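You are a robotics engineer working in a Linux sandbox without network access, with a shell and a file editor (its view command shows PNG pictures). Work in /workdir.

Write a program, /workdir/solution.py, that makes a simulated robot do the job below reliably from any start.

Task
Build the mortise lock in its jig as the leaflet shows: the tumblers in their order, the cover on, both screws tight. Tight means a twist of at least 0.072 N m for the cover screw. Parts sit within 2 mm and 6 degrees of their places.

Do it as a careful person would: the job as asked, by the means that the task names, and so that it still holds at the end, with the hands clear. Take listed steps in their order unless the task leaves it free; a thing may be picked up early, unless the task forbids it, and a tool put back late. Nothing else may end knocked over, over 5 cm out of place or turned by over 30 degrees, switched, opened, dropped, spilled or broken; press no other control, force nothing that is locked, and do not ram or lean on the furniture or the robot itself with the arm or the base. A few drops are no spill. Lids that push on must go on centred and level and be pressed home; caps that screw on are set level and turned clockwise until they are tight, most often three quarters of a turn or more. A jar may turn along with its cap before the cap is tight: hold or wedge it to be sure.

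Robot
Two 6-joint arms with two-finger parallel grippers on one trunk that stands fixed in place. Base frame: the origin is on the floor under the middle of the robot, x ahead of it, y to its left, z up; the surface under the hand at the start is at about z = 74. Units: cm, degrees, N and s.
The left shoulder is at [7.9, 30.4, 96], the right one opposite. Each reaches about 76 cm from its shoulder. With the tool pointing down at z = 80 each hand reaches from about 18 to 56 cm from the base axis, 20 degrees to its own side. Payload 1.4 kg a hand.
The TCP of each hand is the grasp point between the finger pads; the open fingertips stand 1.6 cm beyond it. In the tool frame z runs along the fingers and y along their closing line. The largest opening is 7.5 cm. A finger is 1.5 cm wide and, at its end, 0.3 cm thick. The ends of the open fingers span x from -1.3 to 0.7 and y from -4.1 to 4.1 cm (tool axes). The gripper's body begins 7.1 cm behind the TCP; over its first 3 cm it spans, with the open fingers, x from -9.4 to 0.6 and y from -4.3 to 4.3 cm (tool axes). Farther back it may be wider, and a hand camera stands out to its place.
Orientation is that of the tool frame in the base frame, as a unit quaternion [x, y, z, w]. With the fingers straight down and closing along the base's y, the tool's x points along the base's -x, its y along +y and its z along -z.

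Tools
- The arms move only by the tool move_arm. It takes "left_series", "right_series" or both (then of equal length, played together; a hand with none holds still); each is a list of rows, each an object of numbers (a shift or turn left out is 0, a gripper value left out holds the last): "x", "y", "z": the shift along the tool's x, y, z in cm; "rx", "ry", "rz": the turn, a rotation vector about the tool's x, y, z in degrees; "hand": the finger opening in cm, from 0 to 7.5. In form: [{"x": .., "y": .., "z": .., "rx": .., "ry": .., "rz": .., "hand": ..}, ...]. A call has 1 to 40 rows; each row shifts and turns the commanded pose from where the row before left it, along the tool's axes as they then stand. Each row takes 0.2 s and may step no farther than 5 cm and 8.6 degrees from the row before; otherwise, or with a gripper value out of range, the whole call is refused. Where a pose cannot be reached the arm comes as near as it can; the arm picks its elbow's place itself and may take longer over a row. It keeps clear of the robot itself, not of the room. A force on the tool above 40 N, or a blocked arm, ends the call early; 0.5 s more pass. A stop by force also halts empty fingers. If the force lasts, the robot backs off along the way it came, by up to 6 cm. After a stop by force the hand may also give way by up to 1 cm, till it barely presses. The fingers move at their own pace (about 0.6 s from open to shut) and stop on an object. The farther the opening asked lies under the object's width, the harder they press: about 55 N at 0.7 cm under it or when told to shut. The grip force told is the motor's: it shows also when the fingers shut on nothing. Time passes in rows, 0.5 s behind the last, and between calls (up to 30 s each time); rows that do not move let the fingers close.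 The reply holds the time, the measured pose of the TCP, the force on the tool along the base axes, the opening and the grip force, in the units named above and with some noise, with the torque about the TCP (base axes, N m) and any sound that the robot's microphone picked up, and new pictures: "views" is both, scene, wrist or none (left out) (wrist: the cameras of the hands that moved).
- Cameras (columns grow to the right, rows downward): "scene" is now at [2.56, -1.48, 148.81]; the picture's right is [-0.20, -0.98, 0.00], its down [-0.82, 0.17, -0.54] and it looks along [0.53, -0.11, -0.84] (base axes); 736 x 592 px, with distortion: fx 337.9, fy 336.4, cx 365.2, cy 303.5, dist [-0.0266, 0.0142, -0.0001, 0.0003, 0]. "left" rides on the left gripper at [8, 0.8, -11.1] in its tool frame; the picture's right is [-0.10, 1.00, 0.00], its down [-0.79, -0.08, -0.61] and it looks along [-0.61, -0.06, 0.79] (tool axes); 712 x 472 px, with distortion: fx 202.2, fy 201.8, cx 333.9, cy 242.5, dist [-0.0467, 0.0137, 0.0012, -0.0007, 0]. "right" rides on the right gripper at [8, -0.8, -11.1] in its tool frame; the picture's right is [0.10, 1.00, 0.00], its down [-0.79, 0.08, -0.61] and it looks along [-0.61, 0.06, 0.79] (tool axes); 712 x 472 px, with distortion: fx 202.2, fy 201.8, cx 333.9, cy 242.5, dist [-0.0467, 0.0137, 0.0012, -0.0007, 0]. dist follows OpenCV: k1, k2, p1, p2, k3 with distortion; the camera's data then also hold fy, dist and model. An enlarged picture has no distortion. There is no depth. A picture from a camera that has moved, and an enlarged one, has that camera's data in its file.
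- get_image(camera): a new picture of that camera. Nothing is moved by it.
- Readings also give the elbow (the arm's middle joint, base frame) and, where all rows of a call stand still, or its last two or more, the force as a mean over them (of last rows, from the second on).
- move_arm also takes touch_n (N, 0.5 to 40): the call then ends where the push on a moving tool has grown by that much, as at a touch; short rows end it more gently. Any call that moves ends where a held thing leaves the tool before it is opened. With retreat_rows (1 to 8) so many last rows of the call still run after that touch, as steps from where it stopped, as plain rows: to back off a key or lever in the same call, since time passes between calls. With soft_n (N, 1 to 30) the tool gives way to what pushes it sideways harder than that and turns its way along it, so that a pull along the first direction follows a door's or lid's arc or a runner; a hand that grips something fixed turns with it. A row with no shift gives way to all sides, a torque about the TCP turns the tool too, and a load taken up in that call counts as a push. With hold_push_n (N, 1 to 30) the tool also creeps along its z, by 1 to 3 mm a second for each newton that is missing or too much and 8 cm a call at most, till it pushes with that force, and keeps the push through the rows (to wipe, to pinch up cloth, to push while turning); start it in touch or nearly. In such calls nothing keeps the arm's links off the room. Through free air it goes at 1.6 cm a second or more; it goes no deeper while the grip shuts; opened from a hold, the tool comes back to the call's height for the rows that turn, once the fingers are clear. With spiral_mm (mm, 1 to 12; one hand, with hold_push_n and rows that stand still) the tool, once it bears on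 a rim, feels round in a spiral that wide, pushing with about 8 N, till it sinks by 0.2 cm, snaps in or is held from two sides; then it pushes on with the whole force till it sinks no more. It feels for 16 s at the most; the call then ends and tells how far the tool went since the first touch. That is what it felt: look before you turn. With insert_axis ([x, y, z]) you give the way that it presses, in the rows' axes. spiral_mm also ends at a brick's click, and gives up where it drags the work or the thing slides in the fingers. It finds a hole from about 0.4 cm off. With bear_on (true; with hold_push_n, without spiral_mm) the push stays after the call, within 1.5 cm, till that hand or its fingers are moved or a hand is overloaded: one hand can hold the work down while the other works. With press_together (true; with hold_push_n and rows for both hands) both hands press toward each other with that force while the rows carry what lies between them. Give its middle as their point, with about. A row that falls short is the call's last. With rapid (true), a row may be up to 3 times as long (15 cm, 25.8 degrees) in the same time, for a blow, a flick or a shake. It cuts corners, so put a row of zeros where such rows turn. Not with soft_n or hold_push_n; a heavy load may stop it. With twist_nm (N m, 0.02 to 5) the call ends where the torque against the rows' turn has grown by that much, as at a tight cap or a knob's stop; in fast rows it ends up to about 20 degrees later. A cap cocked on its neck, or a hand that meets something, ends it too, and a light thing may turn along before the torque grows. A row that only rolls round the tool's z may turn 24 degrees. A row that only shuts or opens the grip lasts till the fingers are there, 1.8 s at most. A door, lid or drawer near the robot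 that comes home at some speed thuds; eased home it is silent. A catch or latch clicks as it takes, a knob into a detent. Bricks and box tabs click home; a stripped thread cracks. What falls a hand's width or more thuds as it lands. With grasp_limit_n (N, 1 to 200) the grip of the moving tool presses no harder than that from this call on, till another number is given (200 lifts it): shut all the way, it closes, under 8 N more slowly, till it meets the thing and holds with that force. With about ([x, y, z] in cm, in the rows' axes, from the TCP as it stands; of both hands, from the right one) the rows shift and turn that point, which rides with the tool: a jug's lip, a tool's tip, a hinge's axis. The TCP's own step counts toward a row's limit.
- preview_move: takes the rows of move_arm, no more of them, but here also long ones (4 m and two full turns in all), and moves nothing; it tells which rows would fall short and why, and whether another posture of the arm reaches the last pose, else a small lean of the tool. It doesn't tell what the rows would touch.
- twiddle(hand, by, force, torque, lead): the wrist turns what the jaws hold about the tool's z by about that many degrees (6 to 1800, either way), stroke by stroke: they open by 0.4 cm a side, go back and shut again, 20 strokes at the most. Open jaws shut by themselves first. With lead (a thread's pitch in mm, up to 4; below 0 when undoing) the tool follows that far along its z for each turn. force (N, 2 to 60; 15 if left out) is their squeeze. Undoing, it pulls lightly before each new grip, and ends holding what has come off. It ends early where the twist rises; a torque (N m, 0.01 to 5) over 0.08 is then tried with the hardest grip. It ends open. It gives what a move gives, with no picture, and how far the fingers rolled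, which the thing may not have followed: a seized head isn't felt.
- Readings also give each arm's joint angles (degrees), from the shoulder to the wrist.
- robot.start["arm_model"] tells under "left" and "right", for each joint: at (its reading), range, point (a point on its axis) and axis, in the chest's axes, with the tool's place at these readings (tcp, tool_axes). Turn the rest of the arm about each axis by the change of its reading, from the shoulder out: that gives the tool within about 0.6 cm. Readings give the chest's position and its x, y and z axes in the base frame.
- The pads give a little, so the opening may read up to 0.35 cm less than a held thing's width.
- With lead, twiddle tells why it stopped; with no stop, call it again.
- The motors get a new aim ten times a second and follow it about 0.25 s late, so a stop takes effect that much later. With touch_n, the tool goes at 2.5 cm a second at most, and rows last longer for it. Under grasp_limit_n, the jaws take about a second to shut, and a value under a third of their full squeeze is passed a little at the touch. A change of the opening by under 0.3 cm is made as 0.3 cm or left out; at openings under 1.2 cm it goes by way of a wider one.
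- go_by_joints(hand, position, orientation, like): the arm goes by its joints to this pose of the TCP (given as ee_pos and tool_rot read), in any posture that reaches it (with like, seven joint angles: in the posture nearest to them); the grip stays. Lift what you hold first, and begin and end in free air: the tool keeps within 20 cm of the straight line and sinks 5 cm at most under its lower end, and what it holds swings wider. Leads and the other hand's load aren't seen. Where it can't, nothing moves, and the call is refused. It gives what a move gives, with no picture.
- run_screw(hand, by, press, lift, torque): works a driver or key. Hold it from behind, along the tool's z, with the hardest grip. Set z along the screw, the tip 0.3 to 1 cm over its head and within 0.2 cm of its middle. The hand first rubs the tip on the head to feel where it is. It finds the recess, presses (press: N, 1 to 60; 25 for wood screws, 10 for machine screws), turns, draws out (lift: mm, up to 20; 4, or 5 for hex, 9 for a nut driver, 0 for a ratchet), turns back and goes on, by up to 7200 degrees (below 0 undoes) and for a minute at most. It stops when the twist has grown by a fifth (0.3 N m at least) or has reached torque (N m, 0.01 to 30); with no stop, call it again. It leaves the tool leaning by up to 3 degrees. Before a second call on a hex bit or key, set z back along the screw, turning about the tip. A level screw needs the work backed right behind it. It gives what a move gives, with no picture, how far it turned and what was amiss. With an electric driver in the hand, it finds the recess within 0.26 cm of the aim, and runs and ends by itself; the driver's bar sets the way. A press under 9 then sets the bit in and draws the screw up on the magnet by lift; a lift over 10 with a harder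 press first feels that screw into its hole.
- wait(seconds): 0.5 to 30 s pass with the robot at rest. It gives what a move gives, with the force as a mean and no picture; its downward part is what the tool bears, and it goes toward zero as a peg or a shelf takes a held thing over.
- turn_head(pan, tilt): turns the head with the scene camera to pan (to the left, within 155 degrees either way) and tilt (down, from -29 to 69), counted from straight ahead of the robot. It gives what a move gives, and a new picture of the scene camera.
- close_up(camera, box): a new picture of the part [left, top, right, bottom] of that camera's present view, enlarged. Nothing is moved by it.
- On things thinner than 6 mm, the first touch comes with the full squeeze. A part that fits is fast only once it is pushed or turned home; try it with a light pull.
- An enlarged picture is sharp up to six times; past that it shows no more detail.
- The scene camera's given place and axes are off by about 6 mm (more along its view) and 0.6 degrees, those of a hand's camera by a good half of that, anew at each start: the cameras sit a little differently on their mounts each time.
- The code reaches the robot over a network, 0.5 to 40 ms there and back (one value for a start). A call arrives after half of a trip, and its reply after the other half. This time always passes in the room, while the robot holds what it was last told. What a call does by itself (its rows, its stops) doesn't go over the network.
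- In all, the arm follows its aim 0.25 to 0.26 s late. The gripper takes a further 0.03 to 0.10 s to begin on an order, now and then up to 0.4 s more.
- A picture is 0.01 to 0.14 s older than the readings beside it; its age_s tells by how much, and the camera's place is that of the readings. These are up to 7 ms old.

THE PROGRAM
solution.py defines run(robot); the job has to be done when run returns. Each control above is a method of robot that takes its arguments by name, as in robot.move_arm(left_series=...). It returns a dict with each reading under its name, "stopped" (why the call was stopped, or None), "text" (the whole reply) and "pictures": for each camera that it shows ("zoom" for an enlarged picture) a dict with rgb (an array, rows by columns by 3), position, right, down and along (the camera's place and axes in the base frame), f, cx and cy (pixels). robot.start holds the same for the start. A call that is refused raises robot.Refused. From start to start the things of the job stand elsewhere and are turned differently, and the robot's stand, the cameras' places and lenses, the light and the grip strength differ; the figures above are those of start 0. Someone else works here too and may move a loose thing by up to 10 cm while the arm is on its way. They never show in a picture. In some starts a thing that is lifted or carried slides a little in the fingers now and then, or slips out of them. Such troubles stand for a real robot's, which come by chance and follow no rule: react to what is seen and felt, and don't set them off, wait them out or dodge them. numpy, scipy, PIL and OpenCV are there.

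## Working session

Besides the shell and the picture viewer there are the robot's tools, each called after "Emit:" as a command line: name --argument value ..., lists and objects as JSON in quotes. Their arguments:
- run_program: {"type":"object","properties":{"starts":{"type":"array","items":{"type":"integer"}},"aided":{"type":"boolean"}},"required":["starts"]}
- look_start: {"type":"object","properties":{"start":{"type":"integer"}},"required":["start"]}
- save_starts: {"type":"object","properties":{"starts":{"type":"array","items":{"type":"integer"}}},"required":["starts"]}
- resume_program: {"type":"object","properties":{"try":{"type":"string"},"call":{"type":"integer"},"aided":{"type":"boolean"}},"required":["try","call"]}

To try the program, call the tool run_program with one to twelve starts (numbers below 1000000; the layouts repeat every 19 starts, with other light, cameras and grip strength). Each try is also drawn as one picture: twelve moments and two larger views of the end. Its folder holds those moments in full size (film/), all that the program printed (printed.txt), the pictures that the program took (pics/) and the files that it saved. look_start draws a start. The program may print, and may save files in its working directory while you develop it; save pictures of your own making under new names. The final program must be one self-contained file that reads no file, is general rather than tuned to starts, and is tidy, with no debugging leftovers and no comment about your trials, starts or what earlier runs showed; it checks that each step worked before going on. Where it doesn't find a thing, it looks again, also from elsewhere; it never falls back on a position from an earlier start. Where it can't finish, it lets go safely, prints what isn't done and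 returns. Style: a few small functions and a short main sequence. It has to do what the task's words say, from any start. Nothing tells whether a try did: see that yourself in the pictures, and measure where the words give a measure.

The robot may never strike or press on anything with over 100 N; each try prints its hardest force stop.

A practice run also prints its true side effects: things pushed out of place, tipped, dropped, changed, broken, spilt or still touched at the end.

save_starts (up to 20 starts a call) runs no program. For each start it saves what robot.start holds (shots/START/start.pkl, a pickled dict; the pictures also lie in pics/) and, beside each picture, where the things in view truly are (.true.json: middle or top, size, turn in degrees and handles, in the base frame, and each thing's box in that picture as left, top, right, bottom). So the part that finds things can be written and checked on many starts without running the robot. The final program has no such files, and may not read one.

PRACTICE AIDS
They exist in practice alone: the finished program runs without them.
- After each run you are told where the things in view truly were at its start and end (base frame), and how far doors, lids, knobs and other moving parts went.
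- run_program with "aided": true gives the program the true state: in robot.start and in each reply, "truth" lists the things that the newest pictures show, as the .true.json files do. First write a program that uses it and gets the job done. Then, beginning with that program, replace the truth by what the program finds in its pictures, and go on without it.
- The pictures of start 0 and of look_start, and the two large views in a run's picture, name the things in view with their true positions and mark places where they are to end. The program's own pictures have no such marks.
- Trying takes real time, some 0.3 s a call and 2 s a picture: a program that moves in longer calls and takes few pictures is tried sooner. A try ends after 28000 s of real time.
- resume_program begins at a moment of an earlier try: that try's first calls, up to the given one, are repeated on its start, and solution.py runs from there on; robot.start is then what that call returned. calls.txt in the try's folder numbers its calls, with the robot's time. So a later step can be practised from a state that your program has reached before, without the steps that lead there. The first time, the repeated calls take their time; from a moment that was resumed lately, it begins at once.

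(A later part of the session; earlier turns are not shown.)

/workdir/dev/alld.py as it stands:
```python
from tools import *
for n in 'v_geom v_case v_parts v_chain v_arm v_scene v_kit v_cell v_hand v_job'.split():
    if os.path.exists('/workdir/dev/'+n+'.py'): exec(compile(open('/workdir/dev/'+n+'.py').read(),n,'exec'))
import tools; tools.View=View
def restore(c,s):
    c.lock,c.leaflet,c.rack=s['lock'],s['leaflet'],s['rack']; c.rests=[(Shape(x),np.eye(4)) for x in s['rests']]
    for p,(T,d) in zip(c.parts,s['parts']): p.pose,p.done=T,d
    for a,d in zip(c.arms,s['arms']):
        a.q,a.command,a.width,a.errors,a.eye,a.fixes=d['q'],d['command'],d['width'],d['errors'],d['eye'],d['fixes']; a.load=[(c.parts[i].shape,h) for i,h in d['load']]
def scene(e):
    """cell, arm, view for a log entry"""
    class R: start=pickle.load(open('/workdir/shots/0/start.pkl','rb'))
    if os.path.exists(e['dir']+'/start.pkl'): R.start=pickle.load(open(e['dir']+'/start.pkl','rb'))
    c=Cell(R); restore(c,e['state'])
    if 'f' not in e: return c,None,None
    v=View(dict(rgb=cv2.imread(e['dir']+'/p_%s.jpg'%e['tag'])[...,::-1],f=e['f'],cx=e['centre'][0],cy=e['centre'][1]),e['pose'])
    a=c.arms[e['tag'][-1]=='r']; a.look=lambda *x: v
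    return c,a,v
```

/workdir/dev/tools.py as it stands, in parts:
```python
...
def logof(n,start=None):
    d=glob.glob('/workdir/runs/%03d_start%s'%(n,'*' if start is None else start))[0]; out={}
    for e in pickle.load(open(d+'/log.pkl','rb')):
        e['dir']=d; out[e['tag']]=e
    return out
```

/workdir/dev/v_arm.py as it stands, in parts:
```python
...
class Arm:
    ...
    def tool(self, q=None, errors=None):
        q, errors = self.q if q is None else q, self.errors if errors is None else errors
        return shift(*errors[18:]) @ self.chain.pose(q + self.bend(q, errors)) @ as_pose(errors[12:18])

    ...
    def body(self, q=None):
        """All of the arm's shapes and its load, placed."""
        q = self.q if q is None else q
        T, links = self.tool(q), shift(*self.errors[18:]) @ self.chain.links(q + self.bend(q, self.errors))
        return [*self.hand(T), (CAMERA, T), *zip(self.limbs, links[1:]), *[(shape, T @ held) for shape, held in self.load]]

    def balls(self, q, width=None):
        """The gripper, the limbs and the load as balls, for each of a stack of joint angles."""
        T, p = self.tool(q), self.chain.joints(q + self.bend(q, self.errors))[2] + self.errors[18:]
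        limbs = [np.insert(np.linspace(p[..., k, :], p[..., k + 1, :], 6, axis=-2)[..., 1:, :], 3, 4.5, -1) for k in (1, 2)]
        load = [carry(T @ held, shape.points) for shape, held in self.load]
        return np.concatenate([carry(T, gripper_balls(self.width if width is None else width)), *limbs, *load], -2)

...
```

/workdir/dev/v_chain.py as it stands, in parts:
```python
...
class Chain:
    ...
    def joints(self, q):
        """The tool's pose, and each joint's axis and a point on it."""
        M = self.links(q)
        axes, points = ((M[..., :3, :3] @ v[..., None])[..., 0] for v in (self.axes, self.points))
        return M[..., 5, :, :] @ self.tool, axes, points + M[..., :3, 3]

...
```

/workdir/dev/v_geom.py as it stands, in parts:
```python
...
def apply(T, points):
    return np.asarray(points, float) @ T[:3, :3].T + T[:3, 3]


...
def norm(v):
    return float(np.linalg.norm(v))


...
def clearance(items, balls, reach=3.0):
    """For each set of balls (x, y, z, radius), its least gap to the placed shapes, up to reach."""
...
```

```bash
cd /workdir/dev; ./lg 024
```

```text
46 ===== switch
46 choose_grasp switch right w 2.0 pick h-25 t24 place h-90 t24
48 spot switch True [30.11 -57.46 75.3 ] yaw 63 tilt 2
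48 choose_grasp switch right w 2.0 pick h-27 t24 place h-90 t24
54 settle w4,-18,29 w-17,7,20 w-15,3,18 w-15,12,12 w4,-2,17
56 settle 29,-19,27 12,-2,-3
57 grip 0 1.9 26.7
61 post_observer h-51 t60 [-20. 24. 7.] own [-. 13. 8.]
68 settle 10,-11,-5 w7,-9,-3 w-2,-7,-3 w4,-3,-6 w-6,2,-9
71 press_in [1. 1.] .18 [-.08 -.29 .45] [.3, 1.0, 12.0]
73 misplaced [-.25 -.19 .6 -.05 .86 .47]
74 press_in [25.93 18.69] 0 [-.21 -.09 .59] [-.4, .9, 11.3]
76 misplaced [-.2 -.17 .61 -.33 1.42 -.29]
83 settle -19,11,-0 w7,8,-5 w7,9,-8 w6,10,-8 w6,6,-9 w5,8,-8
89 settle -7,-43,2 -27,-35,8 -7,-9,-9 w-6,-5,-9
92 press_in [1. 1.] .13 [-.1 -.28 .42] [-1.3, .3, 13.2]
94 misplaced [-.21 -.22 .63 -1.54 .73 .82]
95 press_in [21.9 23.56] 0 [-.19 -.2 .6 ] [-2.1, -1.3, 11.5]
97 misplaced [-.2 -.23 .62 -1.14 .69 .57]
104 settle -2,26,-10 w2,23,-15 w4,13,-13 w3,13,-13 w-1,11,-8 w-4,3,-6
112 settle -24,-27,11 -1,-30,32 -8,-11,-11 w-10,-24,-10 w-11,-14,-8 w-12,-12,-9
120 settle w-7,-23,-7 w-6,-25,-11 w-6,-16,-8 w-5,-11,-7 w-5,-12,-9 w-6,-8,-10
123 press_in [1. 1.] .14 [-.11 -.15 .46] [-2.4, -1.0, 14.4]
125 misplaced [-.2 -.19 .64 -.91 .73 -.71]
126 press_in [21.04 20.33] 0 [.03 .18 .16] [1.1, .1, 13.9]
128 misplaced [.02 .04 .12 1.03 .15 -.92]
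130 grip 2.5 2.5 .1
133 misplaced [.03 .05 .12 .74 -.4 -.64]
133 ===== motor
133 choose_grasp motor left w 1.8 pick h-91 t30 place h0 t30
135 spot motor True [33.79 -1.86 74.3 ] yaw -91 tilt 1
135 choose_grasp motor left w 1.8 pick h-91 t31 place h0 t30
136 settle 
137 settle 1,0,4
138 grip 0 1.7 25.2
143 post_observer h50 t60 [-4. -25. 6.] own [-13. 1. 7.]
148 settle 36,13,8 w11,-10,2 w-5,-2,-4
152 settle w-7,-19,26 -1,1,-6
156 settle w7,3,-22 2,7,-14
159 press_in [1. 1.] -.04 [-.24 -.03 -.15] [-1.1, .4, 8.1]
161 misplaced [-.04 .05 .11 .45 -.92 .16]
163 grip 2.3 2.3 .4
166 misplaced [-.05 .03 .11 -.01 .18 .04]
166 ===== latch
166 choose_grasp latch left w .69 pick h-22 t18 place h0 t18
168 spot latch True [51.58 31.62 74.41] yaw -23 tilt 1
168 choose_grasp latch left w .69 pick h-23 t17 place h0 t18
170 settle 4,8,8
171 settle -13,-1,3
172 grip 0 .6 32.8
175 post_observer h50 t60 [-4. -28. 5.] own [-12. 1. 10.]
183 settle 65,21,-3 4,-8,-6 w-1,19,-3 w-16,2,-6 w-11,-7,15 w8,-16,23
186 settle w2,-4,14
189 press_in [-. 1.] .33 [.03 -.36 1.23] [-.7, -.1, 11.4]
191 misplaced [.2 -.29 1.63 -3.86 4.69 -.64]
192 press_in [-14.57 33.2 ] 0 [.22 -.36 1.9 ] [-1.1, 2.3, 15.2]
194 misplaced [.19 -.38 1.9 -.22 .48 -1.29]
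201 settle 23,19,19 14,8,14 w15,-13,12 w12,-12,8 w-8,-9,9 w-24,11,5
204 settle -8,1,-16
207 press_in [-. 1.] -.01 [-.31 -.06 -.17] [1.6, -4.0, 10.9]
209 misplaced [-.14 .02 .07 .76 .34 .4 ]
211 grip 1.2 1.2 .2
214 misplaced [-.11 -. .05 -.11 .28 .37]
214 ===== spring
214 choose_grasp spring right w 1.2 pick h1 t23 place h0 t24
217 spot spring True [43.81 10.53 74.75] yaw -0 tilt 3
217 choose_grasp spring right w 1.2 pick h-0 t27 place h0 t30
219 settle 0,3,-14
223 settle -3,4,49 8,-1,46 5,-2,39 3,2,38
224 grip 0 1.08 26.7
228 post_observer h-50 t60 [-5. 22. 12.] own [-13. -1. 9.]
233 settle 43,5,40 16,-11,2 w-5,-6,-13
237 settle -18,-9,-19 -2,-3,-7
239 settle 
242 press_in [1. .] .09 [-.14 .04 -.11] [-1.4, .8, 10.5]
244 misplaced [-.1 -.05 -.09 -1.87 -1.37 2.89]
246 grip 1.68 1.68 .1
249 misplaced [-.09 .1 -.12 1.8 -1.13 -.34]
249 ===== follower
249 choose_grasp follower right w 2.27 pick h92 t5 place h-58 t6
252 spot follower True [33.03 9.43 75.83] yaw 152 tilt 1
252 choose_grasp follower right w 2.27 pick h92 t7 place h-58 t6
256 settle -9,-14,-28 w5,-16,-29 w-3,-2,-26
260 settle 16,61,36 -19,-14,-35 -1,-28,-19 -1,-1,4
261 grip 0 2.18 25.7
265 post_observer h-69 t59 [5. 25. 5.] own [-6. 7. 12.]
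269 settle 38,9,34 -7,-3,-16
273 settle -23,-7,-21 8,5,13
276 press_in [-1. -.04] .34 [.01 -.16 -.01] [-4.1, -.7, 8.4]
278 misplaced [-.02 -.01 .08 -1.18 .45 -.48]
280 grip 2.78 2.78 .0
283 misplaced [-.02 -.01 .08 -.11 -.72 -.08]
283 ===== cam
283 choose_grasp cam right w 1.6 pick h77 t6 place h90 t6
286 spot cam True [38.96 6.81 75.46] yaw -13 tilt 1
286 choose_grasp cam right w 1.6 pick h77 t7 place h90 t6
288 settle -5,-1,-14
289 settle -11,-1,-4
290 grip 0 1.49 25.9
295 post_observer h-130 t45 [4. 26. 18.] own [ . -10. 13.]
302 settle 39,24,20 -3,10,-0 w-11,5,-8 w-19,1,-8 w-1,-1,-12
305 settle 9,-1,12
308 press_in [. .] .32 [-.1 .02 -.06] [-1.1, -1.1, 9.5]
310 misplaced [-.04 -. .04 .21 .48 -.11]
312 grip 2.09 2.11 .0
315 misplaced [-.03 -.01 .05 .24 .05 -.11]
315 ===== rocker
315 choose_grasp rocker right w 1.49 pick h92 t42 place h-30 t42
319 spot rocker True [51.25 7.68 74.86] yaw 122 tilt 1
319 choose_grasp rocker right w 1.49 pick h92 t42 place h-30 t42
321 settle -3,-2,-15
325 settle -21,-5,-24 2,19,-8 w-10,13,1 w-9,2,-2
326 grip 0 1.37 27.3
330 post_observer h-69 t59 [5. 25. 5.] own [-12. 7. 6.]
338 settle 16,-13,15 w14,-10,0 w4,-10,-17 -23,2,-17 -12,6,-7 w-4,8,-4
346 settle w16,-19,11 w9,-3,7 w12,12,5 w-0,22,-3 w-2,8,1 w-8,-5,-1
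349 press_in [. .] .2 [-.05 -.13 -.09] [-3.1, 1.2, 10.9]
351 misplaced [.02 -.05 .07 .05 .66 .27]
353 grip 1.97 1.97 .0
356 misplaced [-.03 -.04 .07 .15 -.46 1.26]
356 ===== deadbolt
356 choose_grasp deadbolt right w 3.4 pick h-40 t19 place h-90 t18
358 spot deadbolt True [52.03 -64.13 74.86] yaw 51 tilt 1
358 choose_grasp deadbolt right w 3.4 pick h-39 t19 place h-90 t18
361 settle w-7,15,-9 w-2,8,-22
364 settle 18,-2,-11 w15,5,-4 w10,2,-3
365 grip 0 3.36 27.1
369 post_observer h-71 t46 [6. 23. 11.] own [-4. 12. 11.]
377 settle -15,-17,188 -15,-17,189 -12,-15,185 -12,-15,185 -13,-15,185 -13,-15,185
380 press_in [. .] 2.07 [-.09 -.15 4.32] [2.1, 1.6, -2.7]
382 misplaced [-.11 -.21 4.3 -.53 .39 -.79]
383 press_in [11.55 19.46] 0 [.87 .1 5.82] [.2, .5, -1.2]
385 misplaced [.8 .23 6.04 -.02 -2.54 -.89]
392 settle 98,15,358 97,15,358 96,14,357 96,14,357 96,14,356 95,13,356
395 press_in [. .] 3.76 [.95 .15 6. ] [-.1, .3, -.5]
397 misplaced [.98 .11 6.13 -.06 -2.32 -.48]
398 press_in [-101.56 -11.69] 0 [.82 .08 5.96] [-.2, -.5, -.8]
400 misplaced [.89 .04 6.06 -.4 -1.78 -.36]
407 settle 108,23,375 109,18,359 98,16,351 97,21,351 97,20,351 97,20,351
410 press_in [. .] 3.72 [.87 .18 5.96] [.0, .8, -.6]
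412 misplaced [.93 .16 6.08 .14 -2.2 -.22]
413 press_in [-95.95 -17.08] 0 [.98 .45 6.27] [.4, .8, -.6]
415 misplaced [1.05 .43 6.44 .32 -2.42 -.1 ]
422 settle 111,42,379 107,41,368 107,41,367 107,41,367 107,40,366 106,40,366
425 press_in [. .] 3.86 [1.01 .44 6.1 ] [-.6, -.1, -.6]
427 misplaced [1.05 .45 6.21 .24 -2.12 .35]
428 press_in [-107.94 -44.27] 0 [1.02 .52 6.3 ] [.3, -.9, -.6]
430 misplaced [1.05 .58 6.41 .4 -2.41 .51]
437 settle 93,45,369 94,47,370 94,46,370 94,46,369 94,46,369 94,46,369
440 press_in [. .] 3.92 [.91 .47 6.16] [-.4, .4, -1.2]
442 misplaced [.95 .49 6.27 .27 -1.94 .25]
443 press_in [-98. -48.76] 0 [.94 .53 6.21] [-1.1, .1, -1.3]
445 misplaced [.97 .52 6.28 .29 -1.99 .12]
446 put_in:1319 < fetch_and_fit:1340 < run:1448 Setback('the deadbolt does not go in')
446 ===== end
```

```bash
cd /workdir/dev; sed -n '1,2p;60,63p' ../runs/024_start19/calls.txt; cat > /tmp/s1.py <<'E'
import sys; sys.path.insert(0,'/workdir/dev')
from alld import *
L=logof(24)
def seg(c,a):
    p=a.chain.joints(a.q)[2]; T=a.tool(); return np.vstack([np.linspace(p[1],p[2],20),np.linspace(p[2],p[3],20),np.linspace(p[3],p[4],5),np.linspace(p[4],p[5],5),apply(T,np.linspace([-4.4,0,-15],[-4.4,0,-6],6)),apply(T,np.linspace([0,0,-15],[0,0,1.6],10)),apply(T,[[8,0,-11]])])
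names=['up']*20+['fore']*20+['w1']*5+['w2']*5+['motor']*6+['axis']*10+['cam']
last=None
for t,e in L.items():
    if t[-1] in 'lr' and 'f' in e and 'anchored' in e:
        c,_,_=scene(e); l,r=c.arms
        if not(l.load or r.load): continue
        A,B=seg(c,l),seg(c,r); d=np.linalg.norm(A[:,None]-B,axis=2); i,j=np.unravel_index(d.argmin(),d.shape)
        g=clearance(l.body(),r.balls(r.q),15)
        row=(round(float(g)),names[i],names[j])
        if row!=last: print(t,'gap %.1f'%g,'skeleton %.1f'%d.min(),names[i],names[j],'tcp %.1f'%norm(l.tool()[:3,3]-r.tool()[:3,3]))
        last=row
E
python3 /tmp/s1.py
```

```text
1 6.2 s move_arm
2 10.1 s move_arm
60 148.4 s move_arm
61 158.3 s move_arm
62 158.3 s close_up
63 158.6 s close_up
0062r gap 3.0 skeleton 11.3 axis cam tcp 17.6
0069r gap 4.0 skeleton 11.8 axis cam tcp 18.3
0073l gap 3.0 skeleton 11.2 axis cam tcp 18.4
0075r gap 4.0 skeleton 11.3 axis cam tcp 18.4
0093r gap 3.0 skeleton 11.3 axis cam tcp 18.7
0105r gap 4.0 skeleton 12.1 axis cam tcp 18.5
0144l gap 4.0 skeleton 14.8 axis axis tcp 15.5
0149l gap 5.0 skeleton 14.8 motor axis tcp 16.0
0176l gap 7.0 skeleton 17.3 axis axis tcp 18.1
0177r gap 6.0 skeleton 17.2 axis axis tcp 18.0
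0184l gap 8.0 skeleton 17.2 motor axis tcp 18.2
0190l gap 7.0 skeleton 16.4 motor axis tcp 18.2
0193l gap 6.0 skeleton 16.2 motor axis tcp 18.0
0202l gap 7.0 skeleton 17.3 motor axis tcp 18.4
0229r gap 1.0 skeleton 11.1 axis motor tcp 15.0
0234r gap 2.0 skeleton 11.9 axis motor tcp 16.9
0243r gap 3.0 skeleton 12.4 axis motor tcp 17.9
0266r gap 4.0 skeleton 14.7 axis axis tcp 15.6
0270r gap 5.0 skeleton 15.0 axis axis tcp 16.3
0274r gap 4.0 skeleton 14.8 axis axis tcp 16.1
0296r gap 1.0 skeleton 13.8 axis motor tcp 21.0
0303r gap 2.0 skeleton 13.5 axis w2 tcp 22.0
0331r gap 4.0 skeleton 15.0 axis axis tcp 15.7
0340l gap 5.0 skeleton 15.4 axis axis tcp 16.3
0347r gap 4.0 skeleton 15.4 axis axis tcp 16.2
0350r gap 4.0 skeleton 15.5 axis motor tcp 16.8
0370r gap 2.0 skeleton 12.3 axis cam tcp 17.1
0379l gap 1.0 skeleton 12.2 axis cam tcp 17.0
0385l gap 2.0 skeleton 11.6 axis cam tcp 15.8
0393r gap 1.0 skeleton 11.5 axis cam tcp 15.8
0408r gap 2.0 skeleton 11.6 axis cam tcp 15.7
```

View /workdir/runs/024_start19/film.png

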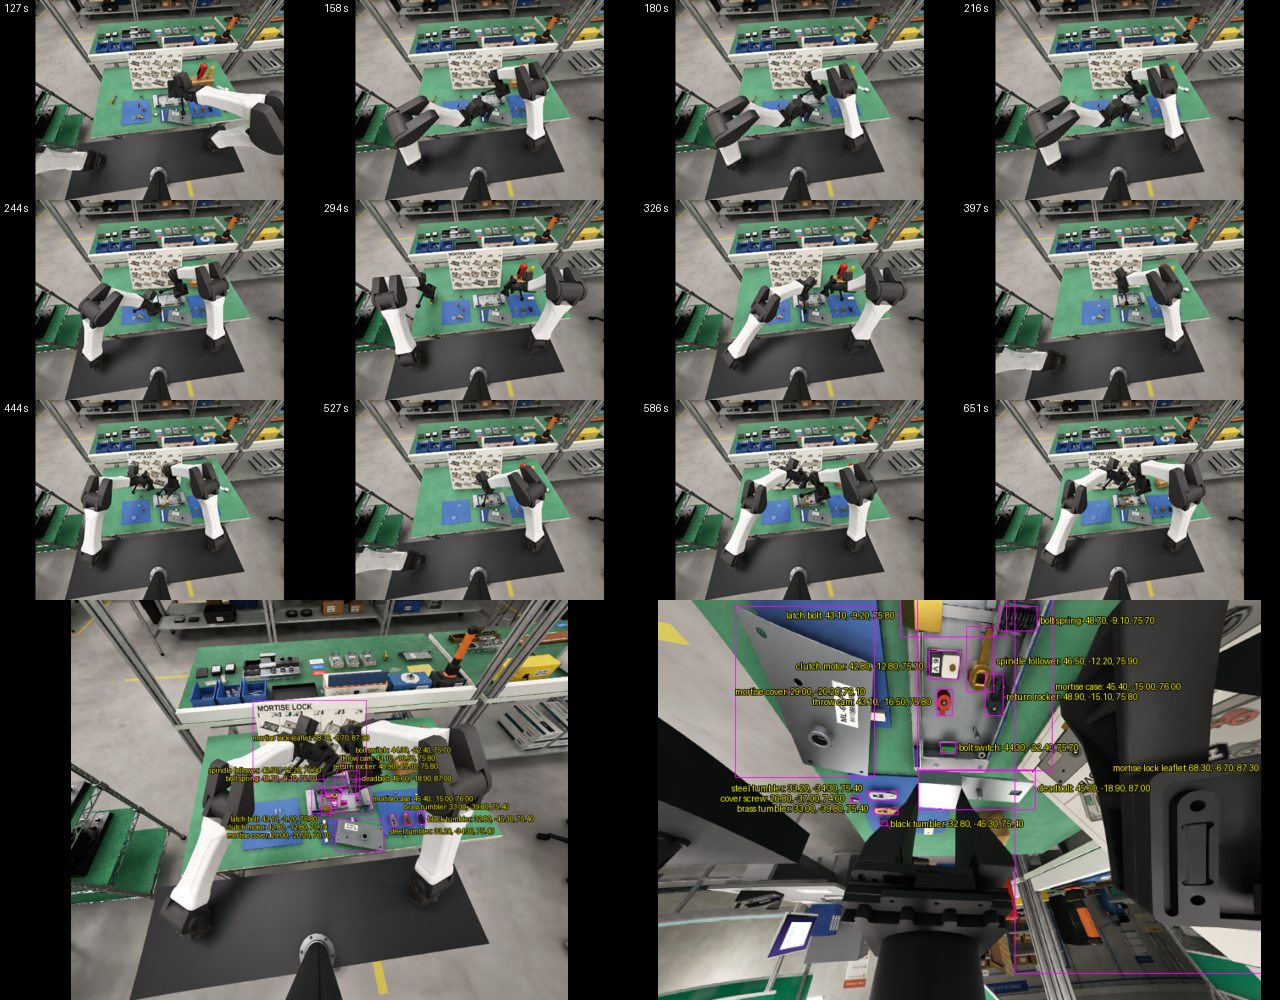

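```bash
cd /workdir/dev; ls; wc -l v_*.py x_log*.py; cat m; cat v_geom.py
```

```text
alld.py
an1.py
ba0.pkl
ba0.py
base0.py
cal.py
cal7.pkl
case.pkl
case2.pkl
case2.py
case_fit.py
driver.pkl
driver.py
finger.pkl
finger.py
k10.pkl
kin0.py
lg
m
mk.py
parts.pkl
parts.py
rect.py
refine.py
sheet.py
show.py
t1.py
t2.py
t3.py
t_a.py
t_arm.py
t_col.py
t_det.py
tools.py
v_arm.py
v_case.py
v_cell.py
v_chain.py
v_geom.py
v_hand.py
v_job.py
v_kit.py
v_parts.py
v_scene.py
x11.py
x13.py
x14.py
x16.py
x17.py
x18.py
x22.py
x23.py
x_log.py
x_log2.py
  174 v_arm.py
   37 v_case.py
  151 v_cell.py
   74 v_chain.py
  356 v_geom.py
  274 v_hand.py
   10 v_job.py
   53 v_kit.py
   63 v_parts.py
  148 v_scene.py
   52 x_log.py
   48 x_log2.py
 1440 total
#!/bin/bash
cd /workdir/dev; python3 mk.py v_geom v_case v_parts v_chain v_arm v_scene v_kit v_cell v_hand v_job "$@"
from functools import cached_property
from itertools import product

import cv2
import numpy as np
from numpy.linalg import inv
from scipy.optimize import least_squares
from scipy.spatial import ConvexHull
from scipy.spatial.transform import Rotation


# ---------------------------------------------------------------- poses (4 x 4 matrices, cm and degrees)

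def shift(x=0.0, y=0.0, z=0.0):
    T = np.eye(4)
    T[:3, 3] = x, y, z
    return T


def turn(x=0.0, y=0.0, z=0.0):
    T = np.eye(4)
    T[:3, :3] = cv2.Rodrigues(np.radians([x, y, z]).astype(float))[0]
    return T


def apply(T, points):
    return np.asarray(points, float) @ T[:3, :3].T + T[:3, 3]


def carry(T, balls):
    """Balls (x, y, z, radius) under each of a stack of poses."""
    points = balls[..., :3] @ T[..., :3, :3].swapaxes(-1, -2) + T[..., None, :3, 3]
    return np.concatenate([points, np.broadcast_to(balls[..., 3:4], (*points.shape[:-1], 1))], -1)


def rotvec(T):
    return Rotation.from_matrix(T[..., :3, :3]).as_rotvec(degrees=True)


def as_pose(six):
    return shift(*six[:3]) @ turn(*six[3:])


def as_six(T):
    return np.concatenate([T[..., :3, 3], rotvec(T)], -1)


def yaw_of(T):
    return np.degrees(np.arctan2(T[1, 0] - T[0, 1], T[0, 0] + T[1, 1]))


def wrap(angle):
    return (angle + 180) % 360 - 180


def norm(v):
    return float(np.linalg.norm(v))


# ---------------------------------------------------------------- shapes made of convex pieces

def box(x0, x1, y0, y1, z0, z1):
    return np.array([(x, y, z) for x in (x0, x1) for y in (y0, y1) for z in (z0, z1)], float)


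def lathe(x, y, *rings, sides=24):
    """Upright round body through rings given as (radius, z)."""
    a = np.arange(sides) * 2 * np.pi / sides
    return np.vstack([np.c_[x + r * np.cos(a), y + r * np.sin(a), np.full(sides, z)] for r, z in rings])


def disc(x, y, r, z0, z1, sides=24):
    return lathe(x, y, (r, z0), (r, z1), sides=sides)


def rod(*rings, sides=16):
    """Round body along x through rings given as (radius, x)."""
    return lathe(0, 0, *rings, sides=sides)[:, [2, 0, 1]]


def plate(outline, z0, z1):
    return np.array([(x, y, z) for x, y in outline for z in (z0, z1)], float)


def hull(points):
    """Face planes of a convex piece, and its edges with the normals to either side."""
    h = ConvexHull(points)
    ends, normals = [], []
    for i, (corners, others) in enumerate(zip(h.simplices, h.neighbors)):
        for k, j in enumerate(others):
            if i < j and h.equations[i, :3] @ h.equations[j, :3] < 0.9999:
                ends.append(np.delete(corners, k))
                normals.append((h.equations[i, :3], h.equations[j, :3]))
    return np.unique(h.equations.round(6), axis=0), np.array(ends), np.array(normals)


def ray_span(planes, points, eye):
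    """The stretch of each sight line, from the point (0) to the eye (1), that lies inside a convex piece."""
    height = points @ planes[:, :3].T + planes[:, 3]
    slope = planes[:, :3] @ eye + planes[:, 3] - height
    t = -height / np.where(np.abs(slope) < 1e-9, 1e-9, slope)
    return np.where(slope < 0, t, 0).max(1).clip(0), np.where(slope >= 0, t, 1).min(1).clip(None, 1)


class Shape:
    """A rigid thing. Each piece is a cloud of corner points, or a tuple of such a cloud and the holes in it.

    colours names each piece's colour; the last name also goes for the remaining pieces.
    """

    def __init__(self, *pieces, colours='grey'):
        self.colours = (colours.split() + colours.split()[-1:] * len(pieces))[:len(pieces)]
        self.pieces, self.clouds = [], []
        corners, ends, normals, hollow = [], [], [], []
        for piece in pieces:
            clouds = piece if isinstance(piece, tuple) else (piece,)
            self.clouds.append(clouds)
            self.pieces.append([])
            for k, cloud in enumerate(clouds):
                planes, e, n = hull(cloud)
                self.pieces[-1].append(planes)
                ends.append(e + sum(map(len, corners)))
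                normals.append(n)
                hollow += [k > 0] * len(e)
                corners.append(cloud)
        self.corners, self.ends, self.normals = np.vstack(corners), np.vstack(ends), np.vstack(normals)
        self.hollow = np.array(hollow)
        self.crease = (self.normals[:, 0] * self.normals[:, 1]).sum(1) < 0.85
        self.points = np.insert(self.corners, 3, 0, 1)  # the corners as balls without size
        self.middle = (self.corners.min(0) + self.corners.max(0)) / 2
        self.radius = np.linalg.norm(self.corners - self.middle, axis=1).max()

    def hides(self, points, eye, slack=0.03):
        """Which points (in the shape's frame) the shape hides from the eye; the eye's own housing does not count."""
        hidden = np.zeros(len(points), bool)
        sight = eye - points
        reach = np.linalg.norm(sight, axis=1)
        sight /= reach[:, None]
        for (body, *holes), (cloud, *_) in zip(self.pieces, self.clouds):
            middle = cloud.mean(0)
            near = np.linalg.norm(np.cross(middle - points, sight), axis=1) < np.linalg.norm(cloud - middle, axis=1).max()
            i = np.flatnonzero(near & ~hidden)
            if len(i):
                a, b = ray_span(body, points[i], eye)
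                inside = (b - a).clip(0) * (b < 1)
                for hole in holes:
                    c, d = ray_span(hole, points[i], eye)
                    inside -= (np.minimum(b, d) - np.maximum(a, c)).clip(0)
                hidden[i] = inside * reach[i] > slack
        return hidden

    def gaps(self, points, reach):
        """At least how far points (in the shape's frame) are from the shape, up to reach; negative inside it."""
        gap = np.full(len(points), float(reach))
        near = np.flatnonzero(np.linalg.norm(points - self.middle, axis=1) < self.radius + reach)
        for (planes, *_), (cloud, *_) in zip(self.pieces, self.clouds):
            i = near[((points[near] > cloud.min(0) - reach) & (points[near] < cloud.max(0) + reach)).all(1)]
            gap[i] = np.minimum(gap[i], (points[i] @ planes[:, :3].T + planes[:, 3]).max(1))
        return gap

    def samples(self, eye, spacing):
        """Places on the edges that face the eye: corner numbers and the fraction between them."""
        a, b = self.corners[self.ends[:, 0]], self.corners[self.ends[:, 1]]
        facing = np.einsum('ekj,ej->ek', self.normals, eye - a) > 0
        shown = np.where(self.hollow, self.crease, (facing[:, 0] != facing[:, 1]) | self.crease & facing[:, 0])
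        total = np.r_[0, np.cumsum(np.linalg.norm(b - a, axis=1) * shown)]
        along = np.arange(spacing / 2, total[-1], spacing)
        e = np.searchsorted(total, along) - 1
        return self.ends[e], ((along - total[e]) / (total[e + 1] - total[e]))[:, None]

    def edges(self, eye, spacing):
        """Visible edge points and their directions."""
        ends, t = self.samples(eye, spacing)
        a, b = self.corners[ends[:, 0]], self.corners[ends[:, 1]]
        points = a + t * (b - a)
        seen = ~self.hides(points, eye)
        return points[seen], ((b - a) / np.linalg.norm(b - a, axis=1)[:, None])[seen]


def clearance(items, balls, reach=3.0):
    """For each set of balls (x, y, z, radius), its least gap to the placed shapes, up to reach."""
    flat = balls.reshape(-1, 4)
    gap = np.full(len(flat), reach)
    for (shape, T), chosen in product(items, (flat[:, 3] == 0, flat[:, 3] > 0)):
        radii = flat[chosen, 3]
        gap[chosen] = np.minimum(gap[chosen], shape.gaps(apply(inv(T), flat[chosen, :3]), reach + radii.max(initial=0)) - radii)
    return gap.reshape(balls.shape[:-1]).min(-1)


# ---------------------------------------------------------------- pictures and edge fitting

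# log(red / green) and log(blue / green) of the colours on the bench
HUES = dict(mat=(-0.49, -0.25), blue=(-0.4, 0.47), grey=(0, 0), green=(-1.0, -0.62), red=(0.9, -0.1), gold=(0.15, -0.6))


class View:
    """An undistorted picture with its camera's pose."""

    def __init__(self, picture, pose=None):
        self.rgb = np.ascontiguousarray(picture['rgb'])
        self.f, self.centre = picture['f'], np.array([picture['cx'], picture['cy']])
        self.size = np.array(self.rgb.shape[1::-1])
        self.pose = camera_pose(picture) if pose is None else pose

    @cached_property
    def smooth(self):
        return cv2.GaussianBlur(np.sqrt(self.rgb.astype(np.float32) + 12) * 16, (0, 0), 0.9)

    @cached_property
    def colours(self):
        """A mask for each colour's name. Glare passes for gold too, and grey takes in all from black to white."""
        rgb = cv2.GaussianBlur(self.rgb, (0, 0), 0.8)
        log, light = np.log(rgb + np.float32(8)), rgb.max(2)
        u, v = log[..., 0] - log[..., 1], log[..., 2] - log[..., 1]
        nearest = np.argmin([(u - a) ** 2 + (v - b) ** 2 for a, b in HUES.values()], 0)
        masks = {name: nearest == k for k, name in enumerate(HUES)}
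        grey = masks['grey'] | (light < 28) & (nearest < 2)
        return dict(masks, grey=grey, black=grey & (light < 85), dark=grey & (light < 150), steel=grey & (light > 70),
                    white=grey & (light > 130), gold=masks['gold'] | grey & (light > 200) & (v < -0.12), ground=nearest < 2)

    def pixels(self, points):
        v = apply(inv(self.pose), points)
        return v[..., :2] / np.maximum(v[..., 2:], 0.1) * self.f + self.centre

    def sight(self, pixels):
        flat = (np.asarray(pixels, float) - self.centre) / self.f
        return np.concatenate([flat, np.ones_like(flat[..., :1])], -1) @ self.pose[:3, :3].T

    def on_level(self, pixels, z):
        ray = self.sight(pixels)
        return self.pose[:3, 3] + ray * (z - self.pose[2, 3]) / ray[..., 2:]

    def holds(self, pixels, margin=3):
        return ((pixels > margin) & (pixels < self.size - 1 - margin)).all(-1)

    def scale(self, point):
        """Pixels per cm at a point."""
        return self.f / max(apply(inv(self.pose), point)[2], 1.0)

    def steps(self, pixels, normals, reach):
        """Strength of the colour step at each whole offset along the normals."""
        offsets = np.arange(-reach - 1, reach + 2)
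        line = pixels[:, None] + offsets[None, :, None] * normals[:, None]
        across = normals[:, None, ::-1] * [1, -1]
        profile = sum(cv2.remap(self.smooth, (line + k * across).astype(np.float32), None, cv2.INTER_LINEAR,
                                borderMode=cv2.BORDER_REPLICATE) for k in (-2, 0, 2)) / 3
        return np.linalg.norm(profile[:, 2:] - profile[:, :-2], axis=2) / 2


def camera_pose(picture):
    T = shift(*picture['position'])
    T[:3, :3] = Rotation.from_matrix(np.c_[picture['right'], picture['down'], picture['along']]).as_matrix()
    return T


def image_normals(view, points, directions):
    pixels = view.pixels(points)
    tangent = view.pixels(points + 0.01 * directions) - pixels
    return pixels, tangent[:, ::-1] * [1, -1] / (np.linalg.norm(tangent, axis=1)[:, None] + 1e-9)


def edge_candidates(view, pixels, normals, reach, keep=5):
    """Offsets and strengths of the clearest picture edges across each model edge point."""
    step = view.steps(pixels, normals, reach)
    left, mid, right = step[:, :-2], step[:, 1:-1], step[:, 2:]
    offset = np.arange(1 - reach, reach) + (0.5 * (right - left) / np.maximum(2 * mid - left - right, 1e-6)).clip(-1, 1)
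    strength = ((mid >= left) & (mid > right)) * mid ** 2 / (mid ** 2 + 25) * mid ** 0.25 / 2
    best = np.argsort(-strength, axis=1)[:, :keep]
    return np.take_along_axis(offset, best, 1), np.take_along_axis(strength, best, 1)


def visible_edges(view, items, blockers=(), spacing=5):
    """Edge points and directions (base frame) of placed shapes that the view shows past the blockers."""
    eye, points, directions = view.pose[:3, 3], [], []
    for shape, T in items:
        P, D = shape.edges(apply(inv(T), eye), spacing / view.scale(apply(T, shape.middle)))
        P, D = apply(T, P), D @ T[:3, :3].T
        seen = view.holds(view.pixels(P))
        for other, U in [*items, *blockers]:
            if other is not shape or U is not T:
                seen[seen] = ~other.hides(apply(inv(U), P[seen]), apply(inv(U), eye))
        points.append(P[seen])
        directions.append(D[seen])
    return np.vstack(points), np.vstack(directions)


def edge_field(view, shrink):
    """Direction of the picture's edges, as doubled angles weighted by a saturating strength."""
    small = cv2.resize(view.smooth, None, fx=1 / shrink, fy=1 / shrink, interpolation=cv2.INTER_AREA)
    gx, gy = cv2.Sobel(small, -1, 1, 0) / 8, cv2.Sobel(small, -1, 0, 1) / 8
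    xx, yy, xy = (gx * gx).sum(2), (gy * gy).sum(2), (gx * gy).sum(2)
    return cv2.GaussianBlur(np.dstack([xx - yy, 2 * xy]) / (xx + yy + 30)[..., None], (0, 0), 0.8)


def slide_match(field, shrink, pixels, normals, reach):
    """The best shift (pixels) of edge points over an edge field, and how well they then agree."""
    spots = np.round((pixels + 0.5) / shrink - 0.5).astype(int)
    low, r = spots.min(0), int(reach / shrink) + 1
    width, height = spots.max(0) - low + 1
    stamp = np.zeros((height, width, 2), np.float32)
    np.add.at(stamp, (spots[:, 1] - low[1], spots[:, 0] - low[0]),
              np.c_[normals[:, 0] ** 2 - normals[:, 1] ** 2, 2 * normals[:, 0] * normals[:, 1]])
    area = cv2.warpAffine(field, np.array([[1.0, 0, r - low[0]], [0, 1, r - low[1]]]), (width + 2 * r, height + 2 * r),
                          flags=cv2.INTER_NEAREST)
    _, best, _, at = cv2.minMaxLoc(cv2.matchTemplate(area, stamp, cv2.TM_CCORR))
    return (np.array(at) - r) * shrink, best / len(pixels)


def search(view, items, reach, blockers=(), rolls=(0,), zooms=(1,)):
    """A rigid shift (base frame) that lays placed shapes onto the picture, within reach cm across the view."""
    P, D = visible_edges(view, items, blockers, 4)
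    if len(P) < 12:
        return np.eye(4), 0.0
    middle, eye = P.mean(0), view.pose[:3, 3]
    scale, sight = view.scale(middle), (middle - eye) / norm(middle - eye)
    shrink = int(np.clip(round(scale / 22), 2, 4))
    field, best = edge_field(view, shrink), (-1, None)
    for roll in rolls:
        for zoom in zooms:
            M = shift(*(eye + (middle - eye) / zoom)) @ turn(*(sight * roll)) @ shift(*-middle)
            offset, score = slide_match(field, shrink, *image_normals(view, apply(M, P), D @ M[:3, :3].T), reach * scale)
            best = max(best, (score, shift(*view.pose[:3, :2] @ offset / scale / zoom) @ M), key=lambda b: b[0])
    return best[1], best[0]


def fit(views, items, frame, slack, spread=4.0, blockers=(), expected=None):
    """Move placed shapes as one until their edges lie on the pictures' edges, starting about spread pixels off.

    slack is how far (three shifts, three turns, along the axes of frame) they may be from where they are
    expected. Returns the move (base frame), how well their edges are found (0 to 1), and the fit's covariance.
    """
    M, stiffness = np.eye(4), np.diag(1 / np.square(slack))
    expected = frame if expected is None else expected
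    for wide, narrow in (spread, spread / 2), (spread / 2, 1.2), (1.5, 1.0):
        F, J, offset, strength = M @ frame, [], [], []
        for view in views:
            P, D = visible_edges(view, [(shape, M @ T) for shape, T in items], blockers)
            if len(P):
                pixels, normals = image_normals(view, P, D)
                G = np.stack([((view.pixels(P + axis * 1e-3) - pixels) * normals).sum(1) * 1e3 for axis in F[:3, :3].T], 1)
                J.append(np.c_[G, np.radians(np.cross(apply(inv(F), P), G))])
                o, s = edge_candidates(view, pixels, normals, int(2.5 * wide + 3))
                offset.append(o)
                strength.append(s)
        if sum(map(len, J)) < 12:
            return M, 0.0, np.linalg.inv(stiffness)
        J, offset, strength, x = np.vstack(J), np.vstack(offset), np.vstack(strength), np.zeros(6)
        pull = stiffness @ as_six(inv(expected) @ F)
        for sigma in np.geomspace(wide, narrow, 14):
            like = strength * np.exp(-0.5 * ((offset - (J @ x)[:, None]) / sigma) ** 2)
            total = like.sum(1)
            w = total / (total + 0.35) / (1 + sigma) ** 2
            A = J.T @ (J * w[:, None]) + stiffness
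            x = np.linalg.solve(A, J.T @ (w * (like * offset).sum(1) / (total + 1e-9)) - pull)
        M = F @ as_pose(x) @ inv(frame)
    return M, float(np.mean(total / (total + 0.1))), np.linalg.inv(A)
```

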